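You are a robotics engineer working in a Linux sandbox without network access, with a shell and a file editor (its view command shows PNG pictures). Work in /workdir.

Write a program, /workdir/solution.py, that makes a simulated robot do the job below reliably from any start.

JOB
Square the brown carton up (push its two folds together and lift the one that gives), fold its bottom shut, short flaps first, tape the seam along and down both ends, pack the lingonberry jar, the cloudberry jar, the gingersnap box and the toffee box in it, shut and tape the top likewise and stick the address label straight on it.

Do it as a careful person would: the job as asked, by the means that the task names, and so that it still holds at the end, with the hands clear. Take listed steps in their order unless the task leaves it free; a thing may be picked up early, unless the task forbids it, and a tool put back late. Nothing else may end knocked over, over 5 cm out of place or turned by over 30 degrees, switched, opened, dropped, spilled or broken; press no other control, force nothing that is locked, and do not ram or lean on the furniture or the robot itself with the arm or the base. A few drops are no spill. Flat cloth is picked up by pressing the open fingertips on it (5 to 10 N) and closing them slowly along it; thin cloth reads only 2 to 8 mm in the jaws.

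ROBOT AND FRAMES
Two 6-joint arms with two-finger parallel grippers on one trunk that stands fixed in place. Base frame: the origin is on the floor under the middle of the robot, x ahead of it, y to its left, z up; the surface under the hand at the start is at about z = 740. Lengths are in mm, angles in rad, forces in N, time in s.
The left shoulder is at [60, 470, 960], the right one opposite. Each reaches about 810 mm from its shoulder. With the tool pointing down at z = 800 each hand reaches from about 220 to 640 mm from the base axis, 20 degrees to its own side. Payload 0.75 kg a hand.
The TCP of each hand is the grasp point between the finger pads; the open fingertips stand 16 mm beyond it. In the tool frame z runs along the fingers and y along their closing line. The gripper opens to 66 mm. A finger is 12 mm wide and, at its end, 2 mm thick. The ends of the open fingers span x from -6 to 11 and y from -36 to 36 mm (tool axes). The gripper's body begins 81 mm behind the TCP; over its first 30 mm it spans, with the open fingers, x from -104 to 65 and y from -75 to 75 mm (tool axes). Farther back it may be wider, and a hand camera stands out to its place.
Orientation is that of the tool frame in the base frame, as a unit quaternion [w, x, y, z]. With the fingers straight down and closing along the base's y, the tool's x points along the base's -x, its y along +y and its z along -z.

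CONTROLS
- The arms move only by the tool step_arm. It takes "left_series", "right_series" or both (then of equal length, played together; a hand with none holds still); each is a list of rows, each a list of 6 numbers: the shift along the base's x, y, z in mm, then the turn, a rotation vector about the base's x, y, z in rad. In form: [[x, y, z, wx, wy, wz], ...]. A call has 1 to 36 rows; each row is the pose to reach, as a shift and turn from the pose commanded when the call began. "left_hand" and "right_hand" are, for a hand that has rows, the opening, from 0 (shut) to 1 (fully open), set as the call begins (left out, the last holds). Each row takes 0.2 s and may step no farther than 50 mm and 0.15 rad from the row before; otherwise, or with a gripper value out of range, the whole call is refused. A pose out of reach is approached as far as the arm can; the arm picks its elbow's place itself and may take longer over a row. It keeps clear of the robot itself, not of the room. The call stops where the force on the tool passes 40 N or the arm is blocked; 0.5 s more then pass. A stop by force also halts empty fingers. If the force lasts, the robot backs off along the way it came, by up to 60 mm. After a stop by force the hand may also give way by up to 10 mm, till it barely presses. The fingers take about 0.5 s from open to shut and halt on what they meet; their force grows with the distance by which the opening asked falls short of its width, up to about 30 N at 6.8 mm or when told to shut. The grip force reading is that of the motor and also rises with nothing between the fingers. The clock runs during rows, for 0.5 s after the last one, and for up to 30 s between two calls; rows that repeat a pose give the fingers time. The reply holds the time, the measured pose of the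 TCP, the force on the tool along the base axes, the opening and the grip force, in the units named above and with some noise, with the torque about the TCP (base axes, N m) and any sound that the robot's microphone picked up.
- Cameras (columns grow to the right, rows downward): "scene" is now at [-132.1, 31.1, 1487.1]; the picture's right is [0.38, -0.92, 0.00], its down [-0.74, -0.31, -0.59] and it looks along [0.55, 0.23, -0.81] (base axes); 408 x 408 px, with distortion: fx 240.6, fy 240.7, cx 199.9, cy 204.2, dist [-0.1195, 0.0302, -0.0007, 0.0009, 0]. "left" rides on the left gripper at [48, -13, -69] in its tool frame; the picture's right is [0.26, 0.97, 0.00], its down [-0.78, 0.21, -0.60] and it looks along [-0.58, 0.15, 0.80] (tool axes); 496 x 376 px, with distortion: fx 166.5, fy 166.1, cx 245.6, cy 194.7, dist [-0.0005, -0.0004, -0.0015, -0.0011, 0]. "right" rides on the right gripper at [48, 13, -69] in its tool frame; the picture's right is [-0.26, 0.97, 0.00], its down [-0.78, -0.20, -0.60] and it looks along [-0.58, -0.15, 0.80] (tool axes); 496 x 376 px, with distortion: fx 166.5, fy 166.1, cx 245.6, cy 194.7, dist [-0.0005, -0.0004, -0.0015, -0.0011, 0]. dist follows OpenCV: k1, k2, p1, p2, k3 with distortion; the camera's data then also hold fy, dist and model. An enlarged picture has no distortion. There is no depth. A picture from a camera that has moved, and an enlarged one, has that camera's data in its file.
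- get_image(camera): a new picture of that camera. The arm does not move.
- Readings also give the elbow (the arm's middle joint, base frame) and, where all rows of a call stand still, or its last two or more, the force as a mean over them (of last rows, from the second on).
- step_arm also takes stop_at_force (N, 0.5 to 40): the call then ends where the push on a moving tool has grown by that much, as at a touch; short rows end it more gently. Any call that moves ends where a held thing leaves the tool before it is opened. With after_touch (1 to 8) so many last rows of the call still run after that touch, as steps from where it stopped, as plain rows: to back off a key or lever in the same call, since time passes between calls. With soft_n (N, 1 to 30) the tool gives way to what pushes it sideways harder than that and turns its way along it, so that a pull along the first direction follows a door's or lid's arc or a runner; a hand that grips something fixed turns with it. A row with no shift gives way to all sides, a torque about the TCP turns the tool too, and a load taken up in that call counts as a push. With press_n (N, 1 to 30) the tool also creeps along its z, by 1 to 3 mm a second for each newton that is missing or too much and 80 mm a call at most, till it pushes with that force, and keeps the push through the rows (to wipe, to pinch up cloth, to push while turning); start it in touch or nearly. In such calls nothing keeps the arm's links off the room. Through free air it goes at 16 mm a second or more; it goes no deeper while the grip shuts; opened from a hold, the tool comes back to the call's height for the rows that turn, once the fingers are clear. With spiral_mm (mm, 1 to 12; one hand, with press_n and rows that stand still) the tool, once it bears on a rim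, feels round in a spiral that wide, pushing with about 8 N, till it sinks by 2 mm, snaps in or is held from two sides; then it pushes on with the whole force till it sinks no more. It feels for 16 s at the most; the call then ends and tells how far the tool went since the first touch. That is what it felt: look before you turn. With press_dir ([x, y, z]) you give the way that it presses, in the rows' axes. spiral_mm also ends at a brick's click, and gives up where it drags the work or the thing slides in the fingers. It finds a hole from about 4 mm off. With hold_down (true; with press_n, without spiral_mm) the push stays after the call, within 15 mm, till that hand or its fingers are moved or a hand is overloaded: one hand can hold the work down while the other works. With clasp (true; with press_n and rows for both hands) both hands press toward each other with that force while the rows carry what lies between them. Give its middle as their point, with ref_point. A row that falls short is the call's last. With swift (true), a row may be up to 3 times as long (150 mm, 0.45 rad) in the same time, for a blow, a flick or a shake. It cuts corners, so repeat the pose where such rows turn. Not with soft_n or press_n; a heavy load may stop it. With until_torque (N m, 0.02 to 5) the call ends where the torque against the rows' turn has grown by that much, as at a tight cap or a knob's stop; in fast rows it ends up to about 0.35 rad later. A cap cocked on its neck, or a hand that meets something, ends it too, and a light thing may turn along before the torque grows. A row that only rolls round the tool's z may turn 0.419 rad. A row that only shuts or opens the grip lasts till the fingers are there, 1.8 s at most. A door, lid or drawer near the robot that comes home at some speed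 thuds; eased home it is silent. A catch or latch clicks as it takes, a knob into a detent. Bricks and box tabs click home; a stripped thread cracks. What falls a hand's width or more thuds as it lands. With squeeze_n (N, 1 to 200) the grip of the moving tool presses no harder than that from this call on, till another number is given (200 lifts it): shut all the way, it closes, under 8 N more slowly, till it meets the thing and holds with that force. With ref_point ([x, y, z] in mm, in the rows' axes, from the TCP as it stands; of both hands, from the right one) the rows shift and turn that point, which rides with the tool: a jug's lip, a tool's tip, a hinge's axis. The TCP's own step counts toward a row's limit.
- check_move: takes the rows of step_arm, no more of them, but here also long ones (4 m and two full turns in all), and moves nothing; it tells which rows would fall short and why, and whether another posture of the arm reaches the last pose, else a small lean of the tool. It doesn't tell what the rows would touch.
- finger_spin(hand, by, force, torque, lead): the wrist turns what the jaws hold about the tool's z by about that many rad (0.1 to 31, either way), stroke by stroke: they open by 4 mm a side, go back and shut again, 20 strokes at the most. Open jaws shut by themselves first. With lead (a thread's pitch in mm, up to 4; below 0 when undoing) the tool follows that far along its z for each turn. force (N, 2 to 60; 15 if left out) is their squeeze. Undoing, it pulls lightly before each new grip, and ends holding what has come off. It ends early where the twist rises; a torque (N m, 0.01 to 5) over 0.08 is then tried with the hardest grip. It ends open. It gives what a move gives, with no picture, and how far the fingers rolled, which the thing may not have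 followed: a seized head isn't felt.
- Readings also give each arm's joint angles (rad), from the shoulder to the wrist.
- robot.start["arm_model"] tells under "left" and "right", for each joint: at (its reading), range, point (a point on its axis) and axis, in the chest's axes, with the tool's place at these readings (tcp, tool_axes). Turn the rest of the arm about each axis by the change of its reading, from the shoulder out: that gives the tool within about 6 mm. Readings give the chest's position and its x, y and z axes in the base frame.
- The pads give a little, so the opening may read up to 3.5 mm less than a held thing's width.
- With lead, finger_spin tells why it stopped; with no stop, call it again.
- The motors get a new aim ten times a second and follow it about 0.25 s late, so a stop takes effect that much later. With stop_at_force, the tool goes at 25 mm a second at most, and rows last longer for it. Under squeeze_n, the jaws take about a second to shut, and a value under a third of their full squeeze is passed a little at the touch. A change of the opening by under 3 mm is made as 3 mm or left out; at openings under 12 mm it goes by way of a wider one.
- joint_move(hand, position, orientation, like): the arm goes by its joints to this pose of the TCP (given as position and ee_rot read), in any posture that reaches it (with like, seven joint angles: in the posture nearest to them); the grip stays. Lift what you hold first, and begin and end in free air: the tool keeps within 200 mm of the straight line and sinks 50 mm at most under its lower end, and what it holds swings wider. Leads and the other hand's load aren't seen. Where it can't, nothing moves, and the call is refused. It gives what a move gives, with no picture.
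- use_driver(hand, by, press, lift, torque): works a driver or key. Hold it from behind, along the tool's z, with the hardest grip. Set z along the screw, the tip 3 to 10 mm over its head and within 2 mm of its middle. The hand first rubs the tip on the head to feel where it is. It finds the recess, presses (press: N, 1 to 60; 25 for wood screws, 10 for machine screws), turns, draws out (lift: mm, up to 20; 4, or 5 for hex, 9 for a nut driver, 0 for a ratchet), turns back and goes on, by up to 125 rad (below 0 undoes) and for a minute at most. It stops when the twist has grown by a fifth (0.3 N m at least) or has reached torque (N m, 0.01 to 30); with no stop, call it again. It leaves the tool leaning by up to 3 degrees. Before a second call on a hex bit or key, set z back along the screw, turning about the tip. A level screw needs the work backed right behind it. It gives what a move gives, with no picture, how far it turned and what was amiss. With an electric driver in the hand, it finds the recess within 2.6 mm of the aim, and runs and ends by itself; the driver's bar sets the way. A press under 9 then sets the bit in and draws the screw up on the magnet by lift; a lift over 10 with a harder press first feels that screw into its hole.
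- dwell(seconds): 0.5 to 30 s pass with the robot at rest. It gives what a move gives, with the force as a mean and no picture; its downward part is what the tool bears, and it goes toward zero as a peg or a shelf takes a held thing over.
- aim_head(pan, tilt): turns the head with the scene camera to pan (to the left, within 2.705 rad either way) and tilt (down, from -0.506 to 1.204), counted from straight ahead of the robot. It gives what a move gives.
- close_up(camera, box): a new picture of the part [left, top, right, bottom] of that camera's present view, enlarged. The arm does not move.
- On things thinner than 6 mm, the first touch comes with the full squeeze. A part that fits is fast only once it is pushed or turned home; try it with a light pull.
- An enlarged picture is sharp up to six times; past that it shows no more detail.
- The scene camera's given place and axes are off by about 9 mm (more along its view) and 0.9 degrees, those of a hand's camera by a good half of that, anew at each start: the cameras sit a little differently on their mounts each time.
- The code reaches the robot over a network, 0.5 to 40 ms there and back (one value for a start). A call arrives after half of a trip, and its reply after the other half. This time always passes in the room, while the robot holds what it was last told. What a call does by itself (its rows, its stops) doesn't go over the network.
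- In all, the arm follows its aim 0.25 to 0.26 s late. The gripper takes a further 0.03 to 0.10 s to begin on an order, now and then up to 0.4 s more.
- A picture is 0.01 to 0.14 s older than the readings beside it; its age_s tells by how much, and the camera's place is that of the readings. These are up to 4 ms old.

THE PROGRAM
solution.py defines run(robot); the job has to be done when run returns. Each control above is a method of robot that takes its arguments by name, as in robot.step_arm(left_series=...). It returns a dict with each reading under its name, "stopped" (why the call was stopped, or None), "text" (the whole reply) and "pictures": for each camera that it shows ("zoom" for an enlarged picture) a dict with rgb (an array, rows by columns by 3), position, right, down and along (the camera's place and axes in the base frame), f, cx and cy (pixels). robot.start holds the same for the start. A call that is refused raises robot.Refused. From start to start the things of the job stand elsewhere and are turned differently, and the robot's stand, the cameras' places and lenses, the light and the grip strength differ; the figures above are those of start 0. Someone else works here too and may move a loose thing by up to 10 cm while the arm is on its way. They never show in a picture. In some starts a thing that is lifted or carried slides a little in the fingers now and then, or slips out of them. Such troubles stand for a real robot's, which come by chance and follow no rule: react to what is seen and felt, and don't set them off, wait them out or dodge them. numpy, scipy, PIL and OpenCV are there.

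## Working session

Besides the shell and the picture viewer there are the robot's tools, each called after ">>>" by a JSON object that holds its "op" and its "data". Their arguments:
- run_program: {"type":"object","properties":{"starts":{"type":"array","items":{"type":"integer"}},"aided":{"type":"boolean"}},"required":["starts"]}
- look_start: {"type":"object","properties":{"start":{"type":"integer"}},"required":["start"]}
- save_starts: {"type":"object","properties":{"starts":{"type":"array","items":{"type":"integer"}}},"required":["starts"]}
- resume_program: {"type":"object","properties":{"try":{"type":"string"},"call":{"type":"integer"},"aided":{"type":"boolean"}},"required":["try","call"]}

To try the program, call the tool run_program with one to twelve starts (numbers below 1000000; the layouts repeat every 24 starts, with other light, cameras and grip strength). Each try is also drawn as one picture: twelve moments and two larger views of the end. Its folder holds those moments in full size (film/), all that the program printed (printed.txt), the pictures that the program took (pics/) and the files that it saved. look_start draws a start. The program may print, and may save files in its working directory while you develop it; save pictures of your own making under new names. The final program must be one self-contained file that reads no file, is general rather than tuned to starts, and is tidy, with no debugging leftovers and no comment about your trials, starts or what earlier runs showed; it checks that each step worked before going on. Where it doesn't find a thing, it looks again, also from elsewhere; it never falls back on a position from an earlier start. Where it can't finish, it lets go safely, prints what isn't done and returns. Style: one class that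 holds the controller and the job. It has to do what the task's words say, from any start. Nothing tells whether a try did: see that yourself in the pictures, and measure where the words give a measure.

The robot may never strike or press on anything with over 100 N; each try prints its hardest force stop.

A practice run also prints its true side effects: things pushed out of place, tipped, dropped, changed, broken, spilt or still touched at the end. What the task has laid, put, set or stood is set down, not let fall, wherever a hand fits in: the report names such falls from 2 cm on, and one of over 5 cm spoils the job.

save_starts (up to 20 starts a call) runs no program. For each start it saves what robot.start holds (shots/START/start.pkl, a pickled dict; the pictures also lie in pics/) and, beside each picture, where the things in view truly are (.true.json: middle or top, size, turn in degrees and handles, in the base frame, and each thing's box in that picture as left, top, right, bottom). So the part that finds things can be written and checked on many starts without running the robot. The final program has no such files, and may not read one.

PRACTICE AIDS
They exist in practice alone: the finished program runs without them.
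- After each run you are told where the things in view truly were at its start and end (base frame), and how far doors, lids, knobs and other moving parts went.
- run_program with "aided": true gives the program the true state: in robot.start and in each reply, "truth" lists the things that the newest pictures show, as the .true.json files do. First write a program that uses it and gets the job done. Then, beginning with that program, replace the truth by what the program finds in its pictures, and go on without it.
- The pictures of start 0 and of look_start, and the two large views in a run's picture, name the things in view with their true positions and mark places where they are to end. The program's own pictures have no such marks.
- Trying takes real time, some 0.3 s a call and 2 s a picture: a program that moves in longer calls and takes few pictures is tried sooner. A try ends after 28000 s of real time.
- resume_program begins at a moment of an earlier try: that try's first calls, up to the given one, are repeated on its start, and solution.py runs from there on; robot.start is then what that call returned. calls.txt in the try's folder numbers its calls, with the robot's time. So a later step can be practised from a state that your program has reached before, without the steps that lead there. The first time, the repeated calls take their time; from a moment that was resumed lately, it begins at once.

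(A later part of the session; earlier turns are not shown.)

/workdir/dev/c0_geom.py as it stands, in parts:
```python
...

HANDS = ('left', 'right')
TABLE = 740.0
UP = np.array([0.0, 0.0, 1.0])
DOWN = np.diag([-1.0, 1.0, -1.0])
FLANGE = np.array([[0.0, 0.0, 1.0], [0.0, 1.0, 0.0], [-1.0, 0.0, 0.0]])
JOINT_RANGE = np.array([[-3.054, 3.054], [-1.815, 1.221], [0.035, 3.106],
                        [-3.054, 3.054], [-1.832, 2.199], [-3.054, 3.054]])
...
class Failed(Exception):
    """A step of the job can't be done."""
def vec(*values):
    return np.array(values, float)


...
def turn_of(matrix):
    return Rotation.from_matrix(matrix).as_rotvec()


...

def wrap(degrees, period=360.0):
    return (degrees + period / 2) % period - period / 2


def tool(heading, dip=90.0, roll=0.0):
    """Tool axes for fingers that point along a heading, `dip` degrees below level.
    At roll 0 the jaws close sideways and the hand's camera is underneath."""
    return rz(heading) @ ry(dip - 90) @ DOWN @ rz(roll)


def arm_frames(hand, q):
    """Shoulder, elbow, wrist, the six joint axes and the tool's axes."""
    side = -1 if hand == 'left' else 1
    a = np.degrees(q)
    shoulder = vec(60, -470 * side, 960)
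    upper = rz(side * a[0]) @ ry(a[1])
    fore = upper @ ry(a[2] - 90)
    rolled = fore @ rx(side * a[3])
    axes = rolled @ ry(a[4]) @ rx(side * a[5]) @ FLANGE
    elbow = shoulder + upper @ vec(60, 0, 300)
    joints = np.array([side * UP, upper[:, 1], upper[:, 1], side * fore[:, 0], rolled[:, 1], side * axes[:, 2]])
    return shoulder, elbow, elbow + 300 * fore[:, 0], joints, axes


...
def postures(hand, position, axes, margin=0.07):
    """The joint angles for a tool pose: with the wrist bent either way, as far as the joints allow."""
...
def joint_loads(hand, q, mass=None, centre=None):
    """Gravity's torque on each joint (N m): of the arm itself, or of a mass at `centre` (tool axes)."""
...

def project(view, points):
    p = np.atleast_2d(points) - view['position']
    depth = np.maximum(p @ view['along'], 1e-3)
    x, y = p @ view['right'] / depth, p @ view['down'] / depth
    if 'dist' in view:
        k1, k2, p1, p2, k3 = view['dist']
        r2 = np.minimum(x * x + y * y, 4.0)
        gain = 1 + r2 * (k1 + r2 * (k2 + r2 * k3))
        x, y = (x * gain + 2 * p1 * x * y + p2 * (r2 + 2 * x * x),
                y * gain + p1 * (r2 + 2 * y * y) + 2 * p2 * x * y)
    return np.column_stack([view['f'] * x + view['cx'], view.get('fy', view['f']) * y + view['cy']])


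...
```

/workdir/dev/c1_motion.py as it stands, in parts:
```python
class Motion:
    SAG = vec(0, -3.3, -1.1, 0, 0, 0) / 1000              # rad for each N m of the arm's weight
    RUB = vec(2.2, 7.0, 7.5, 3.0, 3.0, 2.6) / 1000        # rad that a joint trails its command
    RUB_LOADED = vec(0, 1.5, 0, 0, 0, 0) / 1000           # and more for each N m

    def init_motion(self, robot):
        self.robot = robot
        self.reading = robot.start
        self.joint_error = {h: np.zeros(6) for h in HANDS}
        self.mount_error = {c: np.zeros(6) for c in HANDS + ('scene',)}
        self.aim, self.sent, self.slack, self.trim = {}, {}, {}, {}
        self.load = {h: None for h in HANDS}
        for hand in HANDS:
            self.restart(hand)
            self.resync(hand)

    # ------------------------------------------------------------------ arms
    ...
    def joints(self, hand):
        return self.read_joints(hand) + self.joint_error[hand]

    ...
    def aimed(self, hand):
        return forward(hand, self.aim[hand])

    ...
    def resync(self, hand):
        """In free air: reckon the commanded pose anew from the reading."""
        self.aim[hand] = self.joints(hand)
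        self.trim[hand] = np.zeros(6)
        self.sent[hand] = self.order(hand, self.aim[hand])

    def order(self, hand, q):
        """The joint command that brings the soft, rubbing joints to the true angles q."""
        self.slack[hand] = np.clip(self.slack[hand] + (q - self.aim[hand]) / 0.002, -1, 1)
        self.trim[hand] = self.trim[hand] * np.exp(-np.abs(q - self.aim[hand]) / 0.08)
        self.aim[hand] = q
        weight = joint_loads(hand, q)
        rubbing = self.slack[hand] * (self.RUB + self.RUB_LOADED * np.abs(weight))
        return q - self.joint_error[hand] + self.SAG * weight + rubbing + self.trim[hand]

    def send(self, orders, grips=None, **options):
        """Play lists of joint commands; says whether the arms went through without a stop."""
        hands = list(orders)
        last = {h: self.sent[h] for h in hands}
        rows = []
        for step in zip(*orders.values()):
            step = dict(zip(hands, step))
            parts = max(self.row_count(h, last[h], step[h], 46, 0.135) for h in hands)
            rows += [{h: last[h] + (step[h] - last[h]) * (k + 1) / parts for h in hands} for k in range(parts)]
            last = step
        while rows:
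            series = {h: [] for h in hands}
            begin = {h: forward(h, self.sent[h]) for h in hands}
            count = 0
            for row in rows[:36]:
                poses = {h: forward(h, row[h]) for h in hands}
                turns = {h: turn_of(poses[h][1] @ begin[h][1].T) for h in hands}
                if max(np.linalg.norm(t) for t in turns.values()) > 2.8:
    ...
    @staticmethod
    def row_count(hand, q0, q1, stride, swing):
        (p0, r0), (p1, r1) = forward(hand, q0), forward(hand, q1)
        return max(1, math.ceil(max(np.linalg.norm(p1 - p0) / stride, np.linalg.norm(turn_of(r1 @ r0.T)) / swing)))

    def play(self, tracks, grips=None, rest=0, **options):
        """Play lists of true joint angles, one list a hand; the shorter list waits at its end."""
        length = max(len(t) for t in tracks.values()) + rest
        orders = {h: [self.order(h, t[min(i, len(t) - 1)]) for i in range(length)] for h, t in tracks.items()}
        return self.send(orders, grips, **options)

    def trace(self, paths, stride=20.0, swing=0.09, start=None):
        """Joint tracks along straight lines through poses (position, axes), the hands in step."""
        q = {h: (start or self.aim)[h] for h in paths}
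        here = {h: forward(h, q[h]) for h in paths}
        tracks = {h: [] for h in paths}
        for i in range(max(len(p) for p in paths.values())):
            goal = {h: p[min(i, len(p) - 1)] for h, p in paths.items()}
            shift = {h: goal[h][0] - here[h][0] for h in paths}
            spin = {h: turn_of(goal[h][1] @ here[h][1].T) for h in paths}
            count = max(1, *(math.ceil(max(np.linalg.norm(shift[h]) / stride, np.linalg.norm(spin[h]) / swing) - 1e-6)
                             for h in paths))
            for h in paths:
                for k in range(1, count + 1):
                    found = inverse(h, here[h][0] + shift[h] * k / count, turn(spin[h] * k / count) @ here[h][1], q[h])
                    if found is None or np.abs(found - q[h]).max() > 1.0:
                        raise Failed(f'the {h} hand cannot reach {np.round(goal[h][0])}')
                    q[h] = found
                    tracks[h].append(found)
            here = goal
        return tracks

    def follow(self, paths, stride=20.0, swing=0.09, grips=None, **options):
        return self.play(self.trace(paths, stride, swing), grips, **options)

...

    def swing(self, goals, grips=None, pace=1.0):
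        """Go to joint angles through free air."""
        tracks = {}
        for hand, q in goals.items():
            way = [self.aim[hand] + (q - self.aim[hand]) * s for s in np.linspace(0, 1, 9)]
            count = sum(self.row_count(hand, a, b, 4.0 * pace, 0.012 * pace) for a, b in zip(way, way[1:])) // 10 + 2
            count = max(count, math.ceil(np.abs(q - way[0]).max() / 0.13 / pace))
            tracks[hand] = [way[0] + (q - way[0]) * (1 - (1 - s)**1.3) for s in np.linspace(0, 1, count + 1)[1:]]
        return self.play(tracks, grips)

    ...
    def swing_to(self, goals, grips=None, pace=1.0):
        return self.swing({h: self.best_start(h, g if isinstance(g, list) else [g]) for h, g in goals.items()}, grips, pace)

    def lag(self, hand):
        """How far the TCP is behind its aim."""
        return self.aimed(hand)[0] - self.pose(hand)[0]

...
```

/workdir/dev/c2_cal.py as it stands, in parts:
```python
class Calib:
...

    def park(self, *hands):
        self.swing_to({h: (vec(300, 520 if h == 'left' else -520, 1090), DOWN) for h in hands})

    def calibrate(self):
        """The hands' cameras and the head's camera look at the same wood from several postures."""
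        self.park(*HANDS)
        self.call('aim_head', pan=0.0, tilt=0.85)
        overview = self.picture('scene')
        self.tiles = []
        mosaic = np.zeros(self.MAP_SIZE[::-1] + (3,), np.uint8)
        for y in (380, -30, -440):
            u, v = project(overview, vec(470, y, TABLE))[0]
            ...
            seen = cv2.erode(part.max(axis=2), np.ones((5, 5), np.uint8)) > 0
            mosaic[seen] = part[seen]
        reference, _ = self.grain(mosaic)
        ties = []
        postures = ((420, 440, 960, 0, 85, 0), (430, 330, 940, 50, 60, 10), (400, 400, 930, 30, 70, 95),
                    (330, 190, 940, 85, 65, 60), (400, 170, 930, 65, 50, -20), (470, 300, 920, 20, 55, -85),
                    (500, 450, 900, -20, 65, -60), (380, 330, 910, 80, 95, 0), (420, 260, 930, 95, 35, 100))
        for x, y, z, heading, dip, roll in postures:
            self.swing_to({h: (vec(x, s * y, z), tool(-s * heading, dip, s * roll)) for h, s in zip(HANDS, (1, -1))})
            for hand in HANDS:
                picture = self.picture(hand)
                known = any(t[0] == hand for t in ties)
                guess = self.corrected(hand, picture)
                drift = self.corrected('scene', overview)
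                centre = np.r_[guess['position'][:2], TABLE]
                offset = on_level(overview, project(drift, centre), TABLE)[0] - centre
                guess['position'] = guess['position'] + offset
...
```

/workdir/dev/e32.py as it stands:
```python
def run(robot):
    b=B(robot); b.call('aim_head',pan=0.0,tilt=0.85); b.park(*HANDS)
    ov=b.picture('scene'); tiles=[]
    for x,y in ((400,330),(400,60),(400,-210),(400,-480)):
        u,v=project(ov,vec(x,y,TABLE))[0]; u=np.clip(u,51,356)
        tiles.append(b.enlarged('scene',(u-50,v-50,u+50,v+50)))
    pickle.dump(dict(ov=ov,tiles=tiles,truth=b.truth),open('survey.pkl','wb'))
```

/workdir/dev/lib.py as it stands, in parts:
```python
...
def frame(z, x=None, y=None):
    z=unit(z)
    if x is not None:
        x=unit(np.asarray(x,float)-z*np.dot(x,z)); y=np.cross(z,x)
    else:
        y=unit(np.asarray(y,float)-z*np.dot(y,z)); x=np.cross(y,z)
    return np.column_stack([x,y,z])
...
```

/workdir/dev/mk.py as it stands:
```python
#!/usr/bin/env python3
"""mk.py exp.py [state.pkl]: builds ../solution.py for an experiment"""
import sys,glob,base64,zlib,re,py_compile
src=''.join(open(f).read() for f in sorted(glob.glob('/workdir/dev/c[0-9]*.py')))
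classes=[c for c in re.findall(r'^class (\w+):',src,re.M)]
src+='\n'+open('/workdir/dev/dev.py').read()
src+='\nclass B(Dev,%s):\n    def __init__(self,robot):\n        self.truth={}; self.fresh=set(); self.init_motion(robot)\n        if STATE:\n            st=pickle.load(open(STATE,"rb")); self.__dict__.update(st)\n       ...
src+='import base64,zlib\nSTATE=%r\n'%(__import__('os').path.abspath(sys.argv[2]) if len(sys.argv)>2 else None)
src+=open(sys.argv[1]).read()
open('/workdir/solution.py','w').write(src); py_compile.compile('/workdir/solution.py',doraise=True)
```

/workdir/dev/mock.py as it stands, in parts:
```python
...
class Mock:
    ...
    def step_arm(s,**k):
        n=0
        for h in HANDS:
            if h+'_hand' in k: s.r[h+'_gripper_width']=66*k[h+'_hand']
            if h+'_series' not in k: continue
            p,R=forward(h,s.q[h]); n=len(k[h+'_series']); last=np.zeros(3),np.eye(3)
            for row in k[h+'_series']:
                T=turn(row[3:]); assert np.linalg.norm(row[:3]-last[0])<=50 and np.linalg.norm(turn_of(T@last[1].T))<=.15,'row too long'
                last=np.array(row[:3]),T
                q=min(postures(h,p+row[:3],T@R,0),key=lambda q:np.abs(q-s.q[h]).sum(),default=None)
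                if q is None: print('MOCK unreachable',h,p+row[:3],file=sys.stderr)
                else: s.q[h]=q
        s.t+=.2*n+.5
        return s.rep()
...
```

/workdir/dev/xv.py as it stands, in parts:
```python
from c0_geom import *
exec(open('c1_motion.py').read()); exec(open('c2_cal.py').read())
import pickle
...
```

```bash
cd /workdir/dev; mkdir -p old; cp c0_geom.py c1_motion.py c2_cal.py dev.py old/; python3 - <<'EOF'
s=open('c0_geom.py').read()
a=s.index('def rx('); b=s.index('def wrap(')
s=s[:a]+'''def about(axis, degrees):
    """Rotation matrices about a coordinate axis, for one angle or many."""
    angle = np.radians(degrees)
    i, j = (axis + 1) % 3, (axis + 2) % 3
    m = np.zeros(np.shape(angle) + (3, 3))
    m[..., axis, axis] = 1
    m[..., i, i] = m[..., j, j] = np.cos(angle)
    m[..., j, i] = np.sin(angle)
    m[..., i, j] = -m[..., j, i]
    return m


def rx(degrees):
    return about(0, degrees)


def ry(degrees):
    return about(1, degrees)


def rz(degrees):
    return about(2, degrees)


def cos(degrees):
    return math.cos(math.radians(degrees))


def sin(degrees):
    return math.sin(math.radians(degrees))


def bearing(v):
    return math.degrees(math.atan2(v[1], v[0]))


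'''+s[b:]
a=s.index('def arm_frames('); b=s.index('def project(')
s=s[:a]+'''def reaching(point, axes, spot):
    """The tool pose that puts its `spot` (tool axes) at a point."""
    return point - axes @ np.asarray(spot, float), axes


def raised(pose, by):
    return pose[0] + by * UP, pose[1]


def backed(pose, by):
    return pose[0] - by * pose[1][:, 2], pose[1]


def within(frame, pose):
    """A pose that is given in a frame (origin, axes), in the base frame."""
    return frame[0] + frame[1] @ pose[0], frame[1] @ pose[1]


def relative(frame, pose):
    return frame[1].T @ (pose[0] - frame[0]), frame[1].T @ pose[1]


def carrier(thing, grasp):
    """The tool pose that brings a held thing, which lies at `grasp` in the tool's frame, to a pose."""
    axes = thing[1] @ grasp[1].T
    return thing[0] - axes @ grasp[0], axes


def shoulder_of(hand):
    return vec(60, -470 * SIDE[hand], 960)


def arm_frames(hand, q):
    """Elbow, wrist, the axes of upper arm, forearm and rolled forearm, and the tool's axes."""
    a, side = np.degrees(q), SIDE[hand]
    upper = rz(side * a[..., 0]) @ ry(a[..., 1])
    fore = upper @ ry(a[..., 2] - 90)
    rolled = fore @ rx(side * a[..., 3])
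    elbow = shoulder_of(hand) + upper @ vec(60, 0, 300)
    return elbow, elbow + 300 * fore[..., 0], upper, fore, rolled, rolled @ ry(a[..., 4]) @ rx(side * a[..., 5]) @ FLANGE


def forward(hand, q):
    _, wrist, _, _, _, axes = arm_frames(hand, q)
    return wrist + 200 * axes[..., 2], axes


def inverse(hand, position, axes, bend):
    """Joint angles for tool poses, with the wrist bent to the side `bend`, and how far (in mm) they are from a limit."""
    w = position - 200 * axes[..., 2] - shoulder_of(hand)
    upper, crank, length = math.hypot(60, 300), math.atan2(60, 300), np.linalg.norm(w, axis=-1)
    span = np.clip(length, 50, upper + 299.9)
    yaw = np.arctan2(w[..., 1], w[..., 0])
    q2 = (np.arctan2(np.hypot(w[..., 0], w[..., 1]), w[..., 2]) - crank
          - np.arccos((upper**2 + span**2 - 9e4) / (2 * upper * span)))
    q3 = math.pi + crank - np.arccos((upper**2 + 9e4 - span**2) / (600 * upper))
    m = np.swapaxes(rz(np.degrees(yaw)) @ ry(np.degrees(q2 + q3) - 90), -1, -2) @ axes @ FLANGE.T
    q = np.stack([SIDE[hand] * yaw, q2, q3, SIDE[hand] * np.arctan2(bend * m[..., 1, 0], -bend * m[..., 2, 0]),
                  bend * np.arccos(np.clip(m[..., 0, 0], -1, 1)),
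                  SIDE[hand] * np.arctan2(bend * m[..., 0, 1], bend * m[..., 0, 2])], axis=-1)
    free = np.minimum(q - JOINT_RANGE[:, 0], JOINT_RANGE[:, 1] - q).min(axis=-1)
    return q, np.minimum(upper + 294 - length, 150 * np.minimum(free - 0.06, np.abs(q[..., 4]) - 0.1))


def subdivide(paths, stride, swing):
    """Poses along straight lines through each hand's poses, the hands in step: positions and axes."""
    length = max(len(p) for p in paths.values())
    lines = {}
    for hand, path in paths.items():
        path = list(path) + [path[-1]] * (length + (length == 1) - len(path))
        p, r = np.array([x[0] for x in path]), np.array([x[1] for x in path])
        lines[hand] = p, r, np.diff(p, axis=0), turn_of(r[1:] @ np.swapaxes(r[:-1], 1, 2))
    counts = np.max([np.maximum(np.linalg.norm(d, axis=1) / stride, np.linalg.norm(w, axis=1) / swing)
                     for _, _, d, w in lines.values()], axis=0)
    counts = np.maximum(1, np.ceil(counts - 1e-6)).astype(int)
    leg = np.r_[0, np.repeat(np.arange(len(counts)), counts)]
    part = np.concatenate([[0]] + [np.arange(1, n + 1) / n for n in counts])[:, None]
    return {h: (p[leg] + d[leg] * part, Rotation.from_rotvec(w[leg] * part).as_matrix() @ r[leg])
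            for h, (p, r, d, w) in lines.items()}


def joint_axes(hand, q):
    """A point on each joint's axis, and the axes' directions."""
    elbow, wrist, upper, fore, rolled, axes = arm_frames(hand, q)
    side, shoulder = SIDE[hand], shoulder_of(hand)
    return (np.array([shoulder, shoulder, elbow, wrist, wrist, wrist]),
            np.array([side * UP, upper[:, 1], upper[:, 1], side * fore[:, 0], rolled[:, 1], side * axes[:, 2]]))


def joint_torques(pivots, directions, point, force):
    """The torque (N m) of a force at a point about each joint."""
    return (np.cross(point - pivots, force) * directions).sum(axis=1) / 1000


def arm_weight(hand, q):
    pivots, directions = joint_axes(hand, q)
    shoulder, elbow, wrist = pivots[1:4]
    masses = ((0.8, shoulder + 0.7 * (elbow - shoulder), 1), (0.75, elbow + 0.6 * (wrist - elbow), 2),
              (0.72, wrist + forward(hand, q)[1] @ vec(-8, 0, 90), 5))
    return sum(joint_torques(pivots, directions, at, -9.81 * mass * UP) * (np.arange(6) <= link) for mass, at, link in masses)


def block(low, high):
    """A box as its middle, axes and half sizes."""
    low, high = vec(*low), vec(*high)
    return (low + high) / 2, np.eye(3), np.abs(high - low) / 2


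def placed(frame, boxes):
    return [(*within(frame, b), b[2]) for b in boxes]


def skin(boxes, step):
    """Points on the faces of boxes."""
    points = []
    for middle, axes, half in boxes:
        grid = np.stack(np.meshgrid(*[np.linspace(-1, 1, 2 + int(2 * h / step)) for h in half]), -1).reshape(-1, 3)
        points.append(middle + (grid[np.abs(grid).max(axis=1) > 0.999] * half) @ axes.T)
    return np.concatenate(points)


def gaps(points, boxes, far=60.0):
    """For each set of points its least distance from the boxes, below zero inside them."""
    least = np.full(len(points), far)
    low, high = points.min(axis=1), points.max(axis=1)
    for middle, axes, half in boxes:
        extent = np.abs(axes) @ half + far
        near = ((low < middle + extent) & (high > middle - extent)).all(axis=1)
        if near.any():
            d = np.abs((points[near] - middle) @ axes) - half
            outside = np.maximum(d, 0)
            distance = np.sqrt(np.einsum('ijk,ijk->ij', outside, outside))
            distance += np.minimum(np.maximum(np.maximum(d[..., 0], d[..., 1]), d[..., 2]), 0)
            least[near] = np.minimum(least[near], distance.min(axis=1))
    return least


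'''+s[b:]
s=s.replace("HANDS = ('left', 'right')\n","HANDS = ('left', 'right')\nSIDE = {'left': -1, 'right': 1}\nOTHER = {'left': 'right', 'right': 'left'}\n")
open('c0_geom.py','w').write(s)

s=open('c1_motion.py').read()
s=s.replace("weight = joint_loads(hand, q)\n","weight = arm_weight(hand, q)\n")
s=s.replace("""        return q - self.joint_error[hand] + self.SAG * weight + rubbing + self.trim[hand]
""","""        bearing_load = 0.0
        if self.load[hand] is not None:
            spot, force = self.load[hand]
            position, axes = forward(hand, q)
            bearing_load = -self.GIVE * joint_torques(*joint_axes(hand, q), position + axes @ spot, force)
        return q - self.joint_error[hand] + self.SAG * weight + bearing_load + rubbing + self.trim[hand]
""")
s=s.replace("    RUB_LOADED =","    GIVE = vec(4, 4, 6, 37, 37, 60) / 1000                # rad for each N m of a load\n    RUB_LOADED =")
a=s.index('    def trace('); b=s.index('    def follow(')
s=s[:a]+'''    def trace(self, paths, stride=20.0, swing=0.09):
        """Joint tracks along straight lines through poses (position, axes), the hands in step."""
        tracks = {}
        for hand, poses in subdivide({h: [self.aimed(h), *p] for h, p in paths.items()}, stride, swing).items():
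            track, room = inverse(hand, *poses, np.sign(self.aim[hand][4]))
            if room[1:].min() < min(-5, room[0] - 1) or np.abs(np.diff(track, axis=0)).max() > 1.2:
                raise Failed(f'the {hand} hand cannot reach {np.round(paths[hand][-1][0])}')
            tracks[hand] = list(track[1:])
        return tracks

'''+s[b:]
a=s.index('    def swing('); b=s.index('    def lag(')
s=s[:a]+s[b:]
a=s.index("            parts = max(self.row_count"); b=s.index("            last = step")
s=s[:a]+'''            parts = max(self.row_count(h, last[h], step[h]) for h in hands)
            rows += [{h: last[h] + (step[h] - last[h]) * (k + 1) / parts for h in hands} for k in range(parts)]
'''+s[b:]
a=s.index("    def row_count("); b=s.index("    def play(")
s=s[:a]+'''    def row_count(hand, q0, q1):
        p, r = forward(hand, np.linspace(q0, q1, 7))
        turns = turn_of(r[1:] @ np.swapaxes(r[:-1], 1, 2))
        return max(1, math.ceil(6 * max(np.linalg.norm(np.diff(p, axis=0), axis=1).max() / 46,
                                        np.linalg.norm(turns, axis=1).max() / 0.138)))

'''+s[b:]
open('c1_motion.py','w').write(s)
EOF
cat > c3_plan.py <<'EOF'

class Planner:
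    BODY = [block((-300, -640, 0), (178, 640, 838))] + [block((-90, y - 110, 800), (135, y + 110, 1000)) for y in (-470, 470)]
    PALM = [block((-38, -76, -101), (19, 76, -76)), block((-115, -22, -141), (-38, 22, -95)),
            block((19, -30, -92), (65, 30, -72)), block((-32, -38, -137), (24, 38, -101)),
            block((-28, -30, -225), (28, 30, -137))]
    PALM_SKIN = skin(PALM, 26)
    FOREARM = skin([block((-30, -32, -28), (290, 32, 28))], 45)

    # -------------------------------------------------------------- planning

    @staticmethod
    def finger_points(opening):
        """Points on the fingers, and which of them belong to the tips."""
        points = []
        for z in (16, 4, -8, -21, -34, -48, -62, -76):
            low, high = np.interp(z, (-57, 16), (-27, -6)), np.interp(z, (-57, 16), (27, 11))
            for y in (opening / 2, min(76, opening / 2 + 3 + 0.466 * (16 - z))):
                points += [(x, s * y, z) for x in (low, high) for s in (1, -1)]
        points = np.array(points)
        return points, points[:, 2] > -25

    def arm_boxes(self, hand, q, opening=None, held=None):
        elbow, _, upper, fore, _, _ = arm_frames(hand, q)
        half = (self.opening[hand] if opening is None else opening) / 2
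        fingers = [block((-13, -half - 14, -10), (16, half + 14, 16)), block((-27, -half - 38, -76), (27, half + 38, -10))]
        return (placed(forward(hand, q), self.PALM + fingers + (self.held[hand] if held is None else held))
                + placed((elbow, fore), [block((-35, -35, -32), (300, 35, 32))])
                + placed((shoulder_of(hand), upper), [block((-35, -50, 0), (80, 50, 330))]))

    def obstacles(self, *without):
        return self.BODY + [b for name, boxes in self.world.items() if name not in without for b in boxes]

    def clearance(self, hand, track, avoid, touch=None, opening=None, held=None):
        """The arm's least distance from the boxes and the table at each posture.
        With `touch`, the fingertips and what they hold may meet those boxes and the table."""
        elbow, wrist, _, fore, _, axes = arm_frames(hand, np.asarray(track))
        fingers, tips = self.finger_points(self.opening[hand] if opening is None else opening)
        held = self.held[hand] if held is None else held
        ends = np.concatenate([fingers[tips]] + ([skin(held, 24)] if held else []))
        turned = np.swapaxes(axes, 1, 2)
        origin = (wrist + 200 * axes[..., 2])[:, None]
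        body = origin + np.concatenate([fingers[~tips], self.PALM_SKIN]) @ turned
        ends = origin + ends @ turned
        forearm = elbow[:, None] + self.FOREARM @ np.swapaxes(fore, 1, 2)
        strict = avoid + list(touch or ())
        least = np.min([gaps(body, strict), gaps(forearm, strict), body[..., 2].min(axis=1) - TABLE,
                        gaps(ends, avoid)], axis=0)
        return least if touch is not None else np.minimum(least, ends[..., 2].min(axis=1) - TABLE)

    def rate(self, paths, avoid, touch=None, openings=None, held=None, beat=-np.inf, bends=None):
        """How well the hands can follow their poses: the least room (mm) to limits and obstacles, and the tracks."""
        openings, held, score, tracks = openings or {}, held or {}, 40.0, {}
        options = {}
        for hand, poses in subdivide(paths, 30, 0.17).items():
            options[hand] = []
            for bend in (bends[hand],) if bends else (1, -1):
                track, room = inverse(hand, *poses, bend)
                room = room.min() - 60 * max(0.0, np.abs(np.diff(track, axis=0)).max() - 0.5) - 4 * (bend < 0)
                options[hand].append((room, bend, track))
            score = min(score, max(options[hand])[0])
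        for hand, found in options.items():
            if score <= beat:
                return score, None
            tracks[hand] = max(found)[2]
            score = min(score, self.clearance(hand, tracks[hand], avoid, touch, openings.get(hand), held.get(hand)).min())
        if len(tracks) == 2 and score > beat:
            for k in np.unique(np.linspace(0, len(tracks['left']) - 1, 6).astype(int)):
                right = self.arm_boxes('right', tracks['right'][k], openings.get('right'), held.get('right'))
                score = min(score, 12 + self.clearance('left', tracks['left'][k:k + 1], [], right, openings.get('left'), []).min())
        return score, tracks

    def choose(self, variants, avoid, touch=None, enough=20.0, **options):
        """The best of (key, paths) pairs, or the first with enough room: its room, key, paths and tracks."""
        best = (-np.inf, None, None, None)
        for key, paths in variants:
            score, tracks = self.rate(paths, avoid, touch, beat=best[0] + 0.5, **options)
            if score > best[0] + 0.5:
                best = (score, key, paths, tracks)
                if score >= enough:
                    break
        return best

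    def free_way(self, hand, goal, avoid, opening):
        """Postures from the arm's present one to `goal` between which it is clear of everything."""
        start = self.aim[hand]
        ends = np.minimum(self.clearance(hand, [start, goal], avoid, opening=opening) - 1.5, 28)
        tips = forward(hand, np.array([start, goal]))[0]

        def clear(a, b):
            way = np.linspace(a, b, 2 + int(np.abs((b - a) * (1.3, 1.3, 1, 0.5, 0.6, 0.4)).sum() / 0.04))
            away = np.linalg.norm(forward(hand, way)[0][:, None] - tips, axis=2)
            need = np.minimum((ends + np.maximum(away - 15, 0) / 6).min(axis=1), 28)
            for part in (slice(None, None, 5), slice(None)):
                if (self.clearance(hand, way[part], avoid, opening=opening) < need[part]).any():
                    return False
            return True

        def exits(q):
            """Postures just above or behind one."""
            pose, found = forward(hand, q), [q]
            for up, back in ((50, 0), (0, 60), (60, 60), (130, 0), (130, 90), (220, 40)):
                near, room = inverse(hand, *raised(backed(pose, back), up), np.sign(q[4]))
                if room > 0 and np.abs(near - q).max() < 1.2:
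                    found.append(near)
            found += [q + vec(0, -lift, 0, 0, 0, 0) for lift in (0.2, 0.45, 0.8) if q[1] - lift > -1.2]
            return [e for e in found if e is q or clear(q, e)]

        def length(way):
            return np.abs(np.diff(way, axis=0) * (1.3, 1.3, 1, 0.5, 0.6, 0.5)).max(axis=1).sum() + 0.03 * len(way)

        if clear(start, goal):
            return [goal]
        first, last = exits(start), exits(goal)
        for way in sorted(([start, a, b, goal] for a in first for b in last), key=length):
            if clear(way[1], way[2]):
                return way[1:]
        random = np.random.default_rng(1)
        for attempt in range(400):
            a, b = first[random.integers(len(first))], last[random.integers(len(last))]
            middle = (a + b) / 2 + vec(0, -0.35, 0, 0, 0, 0) + random.normal(size=6) * (0.15 + attempt / 500)
            middle = np.clip(middle, JOINT_RANGE[:, 0] + 0.2, JOINT_RANGE[:, 1] - 0.2)
            if self.clearance(hand, [middle], avoid, opening=opening)[0] > 28 and clear(a, middle) and clear(middle, b):
                return [a, middle, b, goal]
        raise Failed(f'the {hand} arm finds no free way')

    def sweep(self, hand, way, pace):
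        """A track through postures, easing in and out."""
        way = np.array([self.aim[hand], *way])
        fine = np.concatenate([way[:1]] + [np.linspace(a, b, 25)[1:] for a, b in zip(way, way[1:])])
        p, r = forward(hand, fine)
        steps = np.max([np.linalg.norm(np.diff(p, axis=0), axis=1) / 42, np.abs(np.diff(fine, axis=0)).max(axis=1) / 0.14,
                        np.linalg.norm(turn_of(r[1:] @ np.swapaxes(r[:-1], 1, 2)), axis=1) / 0.125], axis=0)
        rows = np.r_[0, np.cumsum(steps + 1e-6)] / pace
        marks = np.r_[np.linspace(0, rows[-1], math.ceil(rows[-1]) + 1)[1:-1], rows[-1] - min(0.3, rows[-1] / 3), rows[-1]]
        return list(np.column_stack([np.interp(marks, rows, fine[:, j]) for j in range(6)]))

    def travel(self, goals, grips=None, pace=1.0, without=()):
        """Go to joint angles through free air, both arms at once where they keep clear of each other."""
        grips = grips or {}
        avoid = self.obstacles(*without)
        widths = {h: max(self.opening[h], grips.get(h, 0)) for h in HANDS}
        if len(goals) == 2:
            tracks = {h: self.sweep(h, self.free_way(h, q, avoid, widths[h]), pace) for h, q in goals.items()}
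            pairs = [[t[min(k, len(t) - 1)] for t in (tracks['left'], tracks['right'])]
                     for k in range(max(len(t) for t in tracks.values()))]
            apart = [self.clearance('left', [a], self.arm_boxes('right', b), opening=66)[0] for a, b in pairs]
            if min(apart) < min(25, apart[0] - 2, apart[-1] - 2):
                for hand in sorted(goals, key=lambda h: SIDE[h] * forward(h, goals[h])[0][1]):
                    self.travel({hand: goals[hand]}, {hand: grips[hand]} if hand in grips else None, pace, without)
                return
        else:
            tracks = {h: self.sweep(h, self.free_way(h, q, avoid + self.arm_boxes(OTHER[h], self.aim[OTHER[h]]), widths[h]), pace)
                      for h, q in goals.items()}
        if not self.play(tracks, grips):
            raise Failed('an arm met something on its way')
        for hand, q in goals.items():
            if np.abs(self.joints(hand) - q).max() > 0.15:
                self.resync(hand)
                raise Failed(f'the {hand} arm did not get where it was sent')

    def posture(self, hand, pose):
        (q, room), (flipped, other) = inverse(hand, *pose, 1), inverse(hand, *pose, -1)
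        if max(room, other) < 0:
            raise Failed(f'the {hand} hand cannot reach {np.round(pose[0])}')
        return q if room > 0 else flipped

    def park(self, *hands, pace=1.0):
        self.travel({h: self.posture(h, (vec(300, -520 * SIDE[h], 1090), DOWN)) for h in hands}, pace=pace)
EOF
python3 - <<'EOF'
s=open('/workdir/dev/c1_motion.py').read()
s=s.replace("        self.load = {h: None for h in HANDS}\n","        self.load = {h: None for h in HANDS}\n        self.opening = {h: 66.0 for h in HANDS}\n        self.held = {h: [] for h in HANDS}\n        self.world = {}\n")
s=s.replace("""        hands = list(orders)
""","""        hands = list(orders)
        self.opening.update(grips or {})
""")
open('/workdir/dev/c1_motion.py','w').write(s)
s=open('/workdir/dev/c2_cal.py').read()
a=s.index('    def park('); b=s.index('    def calibrate(')
s=s[:a]+s[b:]
s=s.replace("self.swing_to({h: (vec(x, s * y, z), tool(-s * heading, dip, s * roll)) for h, s in zip(HANDS, (1, -1))})","self.travel({h: self.posture(h, (vec(x, -s * y, z), tool(s * heading, dip, -s * roll))) for h, s in SIDE.items()})")
open('/workdir/dev/c2_cal.py','w').write(s)
s=open('/workdir/dev/mock.py').read()
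s=s.replace("q=min(postures(h,p+row[:3],T@R,0),key=lambda q:np.abs(q-s.q[h]).sum(),default=None)","q=min([inverse(h,p+row[:3],T@R,bd)[0] for bd in(1,-1)],key=lambda q:np.abs(q-s.q[h]).sum())\n                if (q<JOINT_RANGE[:,0]).any() or (q>JOINT_RANGE[:,1]).any() or np.linalg.norm(forward(h,q)[0]-p-row[:3])>1: q=None")
open('/workdir/dev/mock.py','w').write(s)
EOF
cp solution.py /tmp/ 2>/dev/null; python3 mk.py e32.py && python3 mock.py 8
```

```text
mock ok, 3 s
```

>>> {"op": "run_program", "data": {"starts": [96,97,98,99,100,101,102,103,104,105,106,107], "aided": true}}

```text
start 96: the program ran to its end; ended at 3 s after 7 calls; force stops 0; side effects: none; picture: runs/047_start96/film.png
truly, at the start (base frame, mm): brown carton middle [310.0, -20.0, 742.0], turned -90.0 degrees; lingonberry jar middle [322.0, 435.0, 781.0], turned -98.0 degrees; brown carton inside top [265.0, -20.0, 813.0], turned -90.0 degrees; cloudberry jar middle [307.0, 326.0, 781.0], turned -98.0 degrees; gingersnap box middle [236.0, 447.0, 768.0], turned -98.0 degrees; toffee box middle [221.0, 338.0, 765.0], turned -98.0 degrees; address label middle [434.0, 280.0, 815.0], turned -90.0 degrees; blue tape gun middle [330.0, -360.0, 769.0], turned 5.0 degrees; yellow t-shirt middle [557.0, -569.0, 781.0], its own corners (two of the hem, then the upper outer ends) [[561.0, -633.0, 745.0], [561.0, -580.0, 745.0], [661.0, -548.0, 745.0], [482.0, -626.0, 745.0]], the middle of its top edge [569.0, -503.0, 746.0], 18% lying open; label feeder middle [460.0, 280.0, 777.0], turned -90.0 degrees; preserve board middle [273.0, 386.0, 744.0], turned -98.0 degrees; washing tub middle [570.0, -577.0, 775.0], turned 0.0 degrees; brown carton right top flap middle [392.0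, -190.0, 744.0], turned to -0.0 degrees (shut 90.0, open 0.0); brown carton right wall middle [310.0, -190.0, 744.0], turned to 2.0 degrees (shut 90.0, open 0.0); brown carton back top flap middle [396.0, -160.0, 751.0], turned to 0.0 degrees (shut 90.0, open 0.0); brown carton back wall middle [310.0, -160.0, 751.0], turned to 178.0 degrees (shut 90.0, open 0.0)
truly, at the end (base frame, mm): brown carton middle [310.0, -20.0, 742.0], turned -90.0 degrees; lingonberry jar middle [322.0, 435.0, 781.0], turned -98.0 degrees; brown carton inside top [265.0, -20.0, 813.0], turned -90.0 degrees; cloudberry jar middle [307.0, 326.0, 781.0], turned -98.0 degrees; gingersnap box middle [236.0, 447.0, 768.0], turned -98.0 degrees; toffee box middle [221.0, 338.0, 765.0], turned -98.0 degrees; address label middle [434.0, 280.0, 815.0], turned -90.0 degrees; blue tape gun middle [330.0, -360.0, 769.0], turned 5.0 degrees; preserve board middle [273.0, 386.0, 744.0], turned -98.0 degrees; yellow t-shirt middle [557.0, -569.0, 781.0], its own corners (two of the hem, then the upper outer ends) [[561.0, -633.0, 745.0], [561.0, -580.0, 745.0], [661.0, -548.0, 745.0], [482.0, -626.0, 745.0]], the middle of its top edge [569.0, -503.0, 746.0], 18% lying open; label feeder middle [460.0, 280.0, 777.0], turned -90.0 degrees; washing tub middle [570.0, -577.0, 775.0], turned 0.0 degrees
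truly, parts that move: brown carton right top flap turns from 90 (shut) to 0 (open) degrees: -0 at the start, -0 to -0 on the way, -0 at the end; brown carton right wall turns from 90 (shut) to 0 (open) degrees: 2 at the start, 2 to 2 on the way, 2 at the end; brown carton back top flap turns from 90 (shut) to 0 (open) degrees: 0 at the start, 0 to 0 on the way, 0 at the end; brown carton back wall turns from 90 (shut) to 0 (open) degrees: 178 at the start, 178 to 178 on the way, 178 at the end

start 97: the program ran to its end; ended at 5 s after 7 calls; force stops 0; side effects: none; picture: runs/047_start97/film.png
truly, at the start (base frame, mm): brown carton middle [383.0, -115.0, 742.0], turned -77.0 degrees; lingonberry jar middle [315.0, 186.0, 781.0], turned 110.0 degrees; brown carton inside top [340.0, -125.0, 813.0], turned -77.0 degrees; cloudberry jar middle [277.0, 290.0, 781.0], turned 110.0 degrees; gingersnap box middle [397.0, 216.0, 768.0], turned 110.0 degrees; toffee box middle [359.0, 320.0, 765.0], turned 110.0 degrees; address label middle [506.0, 215.0, 815.0], turned -88.0 degrees; brown carton left bottom flap middle [296.0, -104.0, 748.0], turned to 0.0 degrees (shut 90.0, open 0.0); brown carton left wall middle [377.0, -86.0, 748.0], turned to 2.0 degrees (shut 90.0, open 0.0); brown carton front bottom flap middle [299.0, -134.0, 742.0], turned to 0.0 degrees (shut 90.0, open 0.0); preserve board middle [336.0, 253.0, 744.0], turned 110.0 degrees; brown carton left top flap middle [457.0, -67.0, 748.0], turned to 0.0 degrees (shut 90.0, open 0.0); brown carton front top flap middle [467.0, -95.0, 742.0], turned to 0.0 degrees (shut 90.0, open 0.0); brown carton back bottom flap middle [331.0, -271.0, 751.0], turned to 0.0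 degrees (shut 90.0, open 0.0); label feeder middle [532.0, 216.0, 777.0], turned -88.0 degrees; brown carton back wall middle [415.0, -251.0, 751.0], turned to 178.0 degrees (shut 90.0, open 0.0)
truly, at the end (base frame, mm): brown carton middle [383.0, -115.0, 742.0], turned -77.0 degrees; lingonberry jar middle [315.0, 186.0, 781.0], turned 110.0 degrees; brown carton inside top [340.0, -125.0, 813.0], turned -77.0 degrees; cloudberry jar middle [277.0, 290.0, 781.0], turned 110.0 degrees; gingersnap box middle [397.0, 216.0, 768.0], turned 110.0 degrees; toffee box middle [359.0, 320.0, 765.0], turned 110.0 degrees; address label middle [506.0, 215.0, 815.0], turned -88.0 degrees; blue tape gun middle [395.0, -445.0, 769.0], turned 16.0 degrees; brown carton back bottom flap middle [331.0, -271.0, 751.0], turned to 0.0 degrees (shut 90.0, open 0.0); preserve board middle [336.0, 253.0, 744.0], turned 110.0 degrees; brown carton back wall middle [415.0, -251.0, 751.0], turned to 178.0 degrees (shut 90.0, open 0.0)
truly, parts that move: brown carton left bottom flap turns from 90 (shut) to 0 (open) degrees: 0 at the start, 0 to 0 on the way, 0 at the end; brown carton left wall turns from 90 (shut) to 0 (open) degrees: 2 at the start, 2 to 2 on the way, 2 at the end; brown carton front bottom flap turns from 90 (shut) to 0 (open) degrees: 0 at the start, 0 to 0 on the way, 0 at the end; brown carton left top flap turns from 90 (shut) to 0 (open) degrees: 0 at the start, 0 to 0 on the way, 0 at the end; brown carton front top flap turns from 90 (shut) to 0 (open) degrees: 0 at the start, 0 to 0 on the way, 0 at the end; brown carton back bottom flap turns from 90 (shut) to 0 (open) degrees: 0 at the start, 0 to 0 on the way, 0 at the end; brown carton back wall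 turns from 90 (shut) to 0 (open) degrees: 178 at the start, 178 to 178 on the way, 178 at the end

start 98: the program ran to its end; ended at 4 s after 7 calls; force stops 0; side effects: none; picture: runs/047_start98/film.png
truly, at the start (base frame, mm): brown carton middle [416.0, -94.0, 742.0], turned -120.0 degrees; lingonberry jar middle [385.0, 278.0, 781.0], turned -95.0 degrees; brown carton inside top [377.0, -72.0, 813.0], turned -120.0 degrees; cloudberry jar middle [376.0, 168.0, 781.0], turned -95.0 degrees; gingersnap box middle [298.0, 285.0, 768.0], turned -95.0 degrees; toffee box middle [290.0, 175.0, 765.0], turned -95.0 degrees; address label middle [508.0, 156.0, 815.0], turned -106.0 degrees; preserve board middle [339.0, 226.0, 744.0], turned -95.0 degrees; label feeder middle [533.0, 149.0, 777.0], turned -106.0 degrees; brown carton left bottom flap middle [360.0, -26.0, 748.0], turned to 0.0 degrees (shut 90.0, open 0.0); brown carton front bottom flap middle [341.0, -50.0, 742.0], turned to 0.0 degrees (shut 90.0, open 0.0); brown carton back bottom flap middle [270.0, -171.0, 751.0], turned to 0.0 degrees (shut 90.0, open 0.0); brown carton left wall middle [431.0, -68.0, 748.0], turned to 2.0 degrees (shut 90.0, open 0.0); brown carton back wall middle [345.0, -215.0, 751.0], turned to 178.0 degrees (shut 90.0, open 0.0); brown carton left top flap middle [502.0, -110.0, 748.0], turned to 0.0 degrees (shut 90.0, open 0.0); brown carton front top flap middle [490.0, -138.0, 742.0], turned to 0.0 degrees (shut 90.0, open 0.0)
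truly, at the end (base frame, mm): brown carton middle [416.0, -94.0, 742.0], turned -120.0 degrees; lingonberry jar middle [385.0, 278.0, 781.0], turned -95.0 degrees; brown carton inside top [377.0, -72.0, 813.0], turned -120.0 degrees; cloudberry jar middle [376.0, 168.0, 781.0], turned -95.0 degrees; gingersnap box middle [298.0, 285.0, 768.0], turned -95.0 degrees; toffee box middle [290.0, 175.0, 765.0], turned -95.0 degrees; address label middle [508.0, 156.0, 815.0], turned -106.0 degrees; blue tape gun middle [416.0, -450.0, 769.0], turned 2.0 degrees; brown carton right top flap middle [400.0, -283.0, 744.0], turned to -0.0 degrees (shut 90.0, open 0.0); brown carton back top flap middle [419.0, -259.0, 751.0], turned to 0.0 degrees (shut 90.0, open 0.0); brown carton right wall middle [329.0, -241.0, 744.0], turned to 2.0 degrees (shut 90.0, open 0.0)
truly, parts that move: brown carton left bottom flap turns from 90 (shut) to 0 (open) degrees: 0 at the start, 0 to 0 on the way, 0 at the end; brown carton front bottom flap turns from 90 (shut) to 0 (open) degrees: 0 at the start, 0 to 0 on the way, 0 at the end; brown carton back bottom flap turns from 90 (shut) to 0 (open) degrees: 0 at the start, 0 to 0 on the way, 0 at the end; brown carton left wall turns from 90 (shut) to 0 (open) degrees: 2 at the start, 2 to 2 on the way, 2 at the end; brown carton back wall turns from 90 (shut) to 0 (open) degrees: 178 at the start, 178 to 178 on the way, 178 at the end; brown carton left top flap turns from 90 (shut) to 0 (open) degrees: 0 at the start, 0 to 0 on the way, 0 at the end; brown carton front top flap turns from 90 (shut) to 0 (open) degrees: 0 at the start, 0 to 0 on the way, 0 at the end; brown carton back top flap turns from 90 (shut) to 0 (open) degrees: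 0 at the start, 0 to 0 on the way, 0 at the end

start 99: the program ran to its end; ended at 4 s after 7 calls; force stops 0; side effects: none; picture: runs/047_start99/film.png
truly, at the start (base frame, mm): brown carton middle [407.0, -109.0, 742.0], turned -109.0 degrees; lingonberry jar middle [386.0, 222.0, 781.0], turned -89.0 degrees; brown carton inside top [365.0, -94.0, 813.0], turned -109.0 degrees; cloudberry jar middle [388.0, 112.0, 781.0], turned -89.0 degrees; gingersnap box middle [299.0, 220.0, 768.0], turned -89.0 degrees; toffee box middle [301.0, 110.0, 765.0], turned -89.0 degrees; address label middle [518.0, 107.0, 815.0], turned -86.0 degrees; brown carton back wall middle [361.0, -241.0, 751.0], turned to 178.0 degrees (shut 90.0, open 0.0); brown carton left wall middle [417.0, -80.0, 748.0], turned to 2.0 degrees (shut 90.0, open 0.0); brown carton front bottom flap middle [325.0, -81.0, 742.0], turned to 0.0 degrees (shut 90.0, open 0.0); brown carton back bottom flap middle [280.0, -213.0, 751.0], turned to 0.0 degrees (shut 90.0, open 0.0); brown carton left bottom flap middle [339.0, -54.0, 748.0], turned to 0.0 degrees (shut 90.0, open 0.0); brown carton front top flap middle [488.0, -137.0, 742.0], turned to 0.0 degrees (shut 90.0, open 0.0); brown carton back top flap middle [443.0, -269.0, 751.0], turned to 0.0 degrees (shut 90.0, open 0.0); brown carton left top flap middle [495.0, -107.0, 748.0], turned to 0.0 degrees (shut 90.0, open 0.0); preserve board middle [345.0, 166.0, 744.0], turned -89.0 degrees
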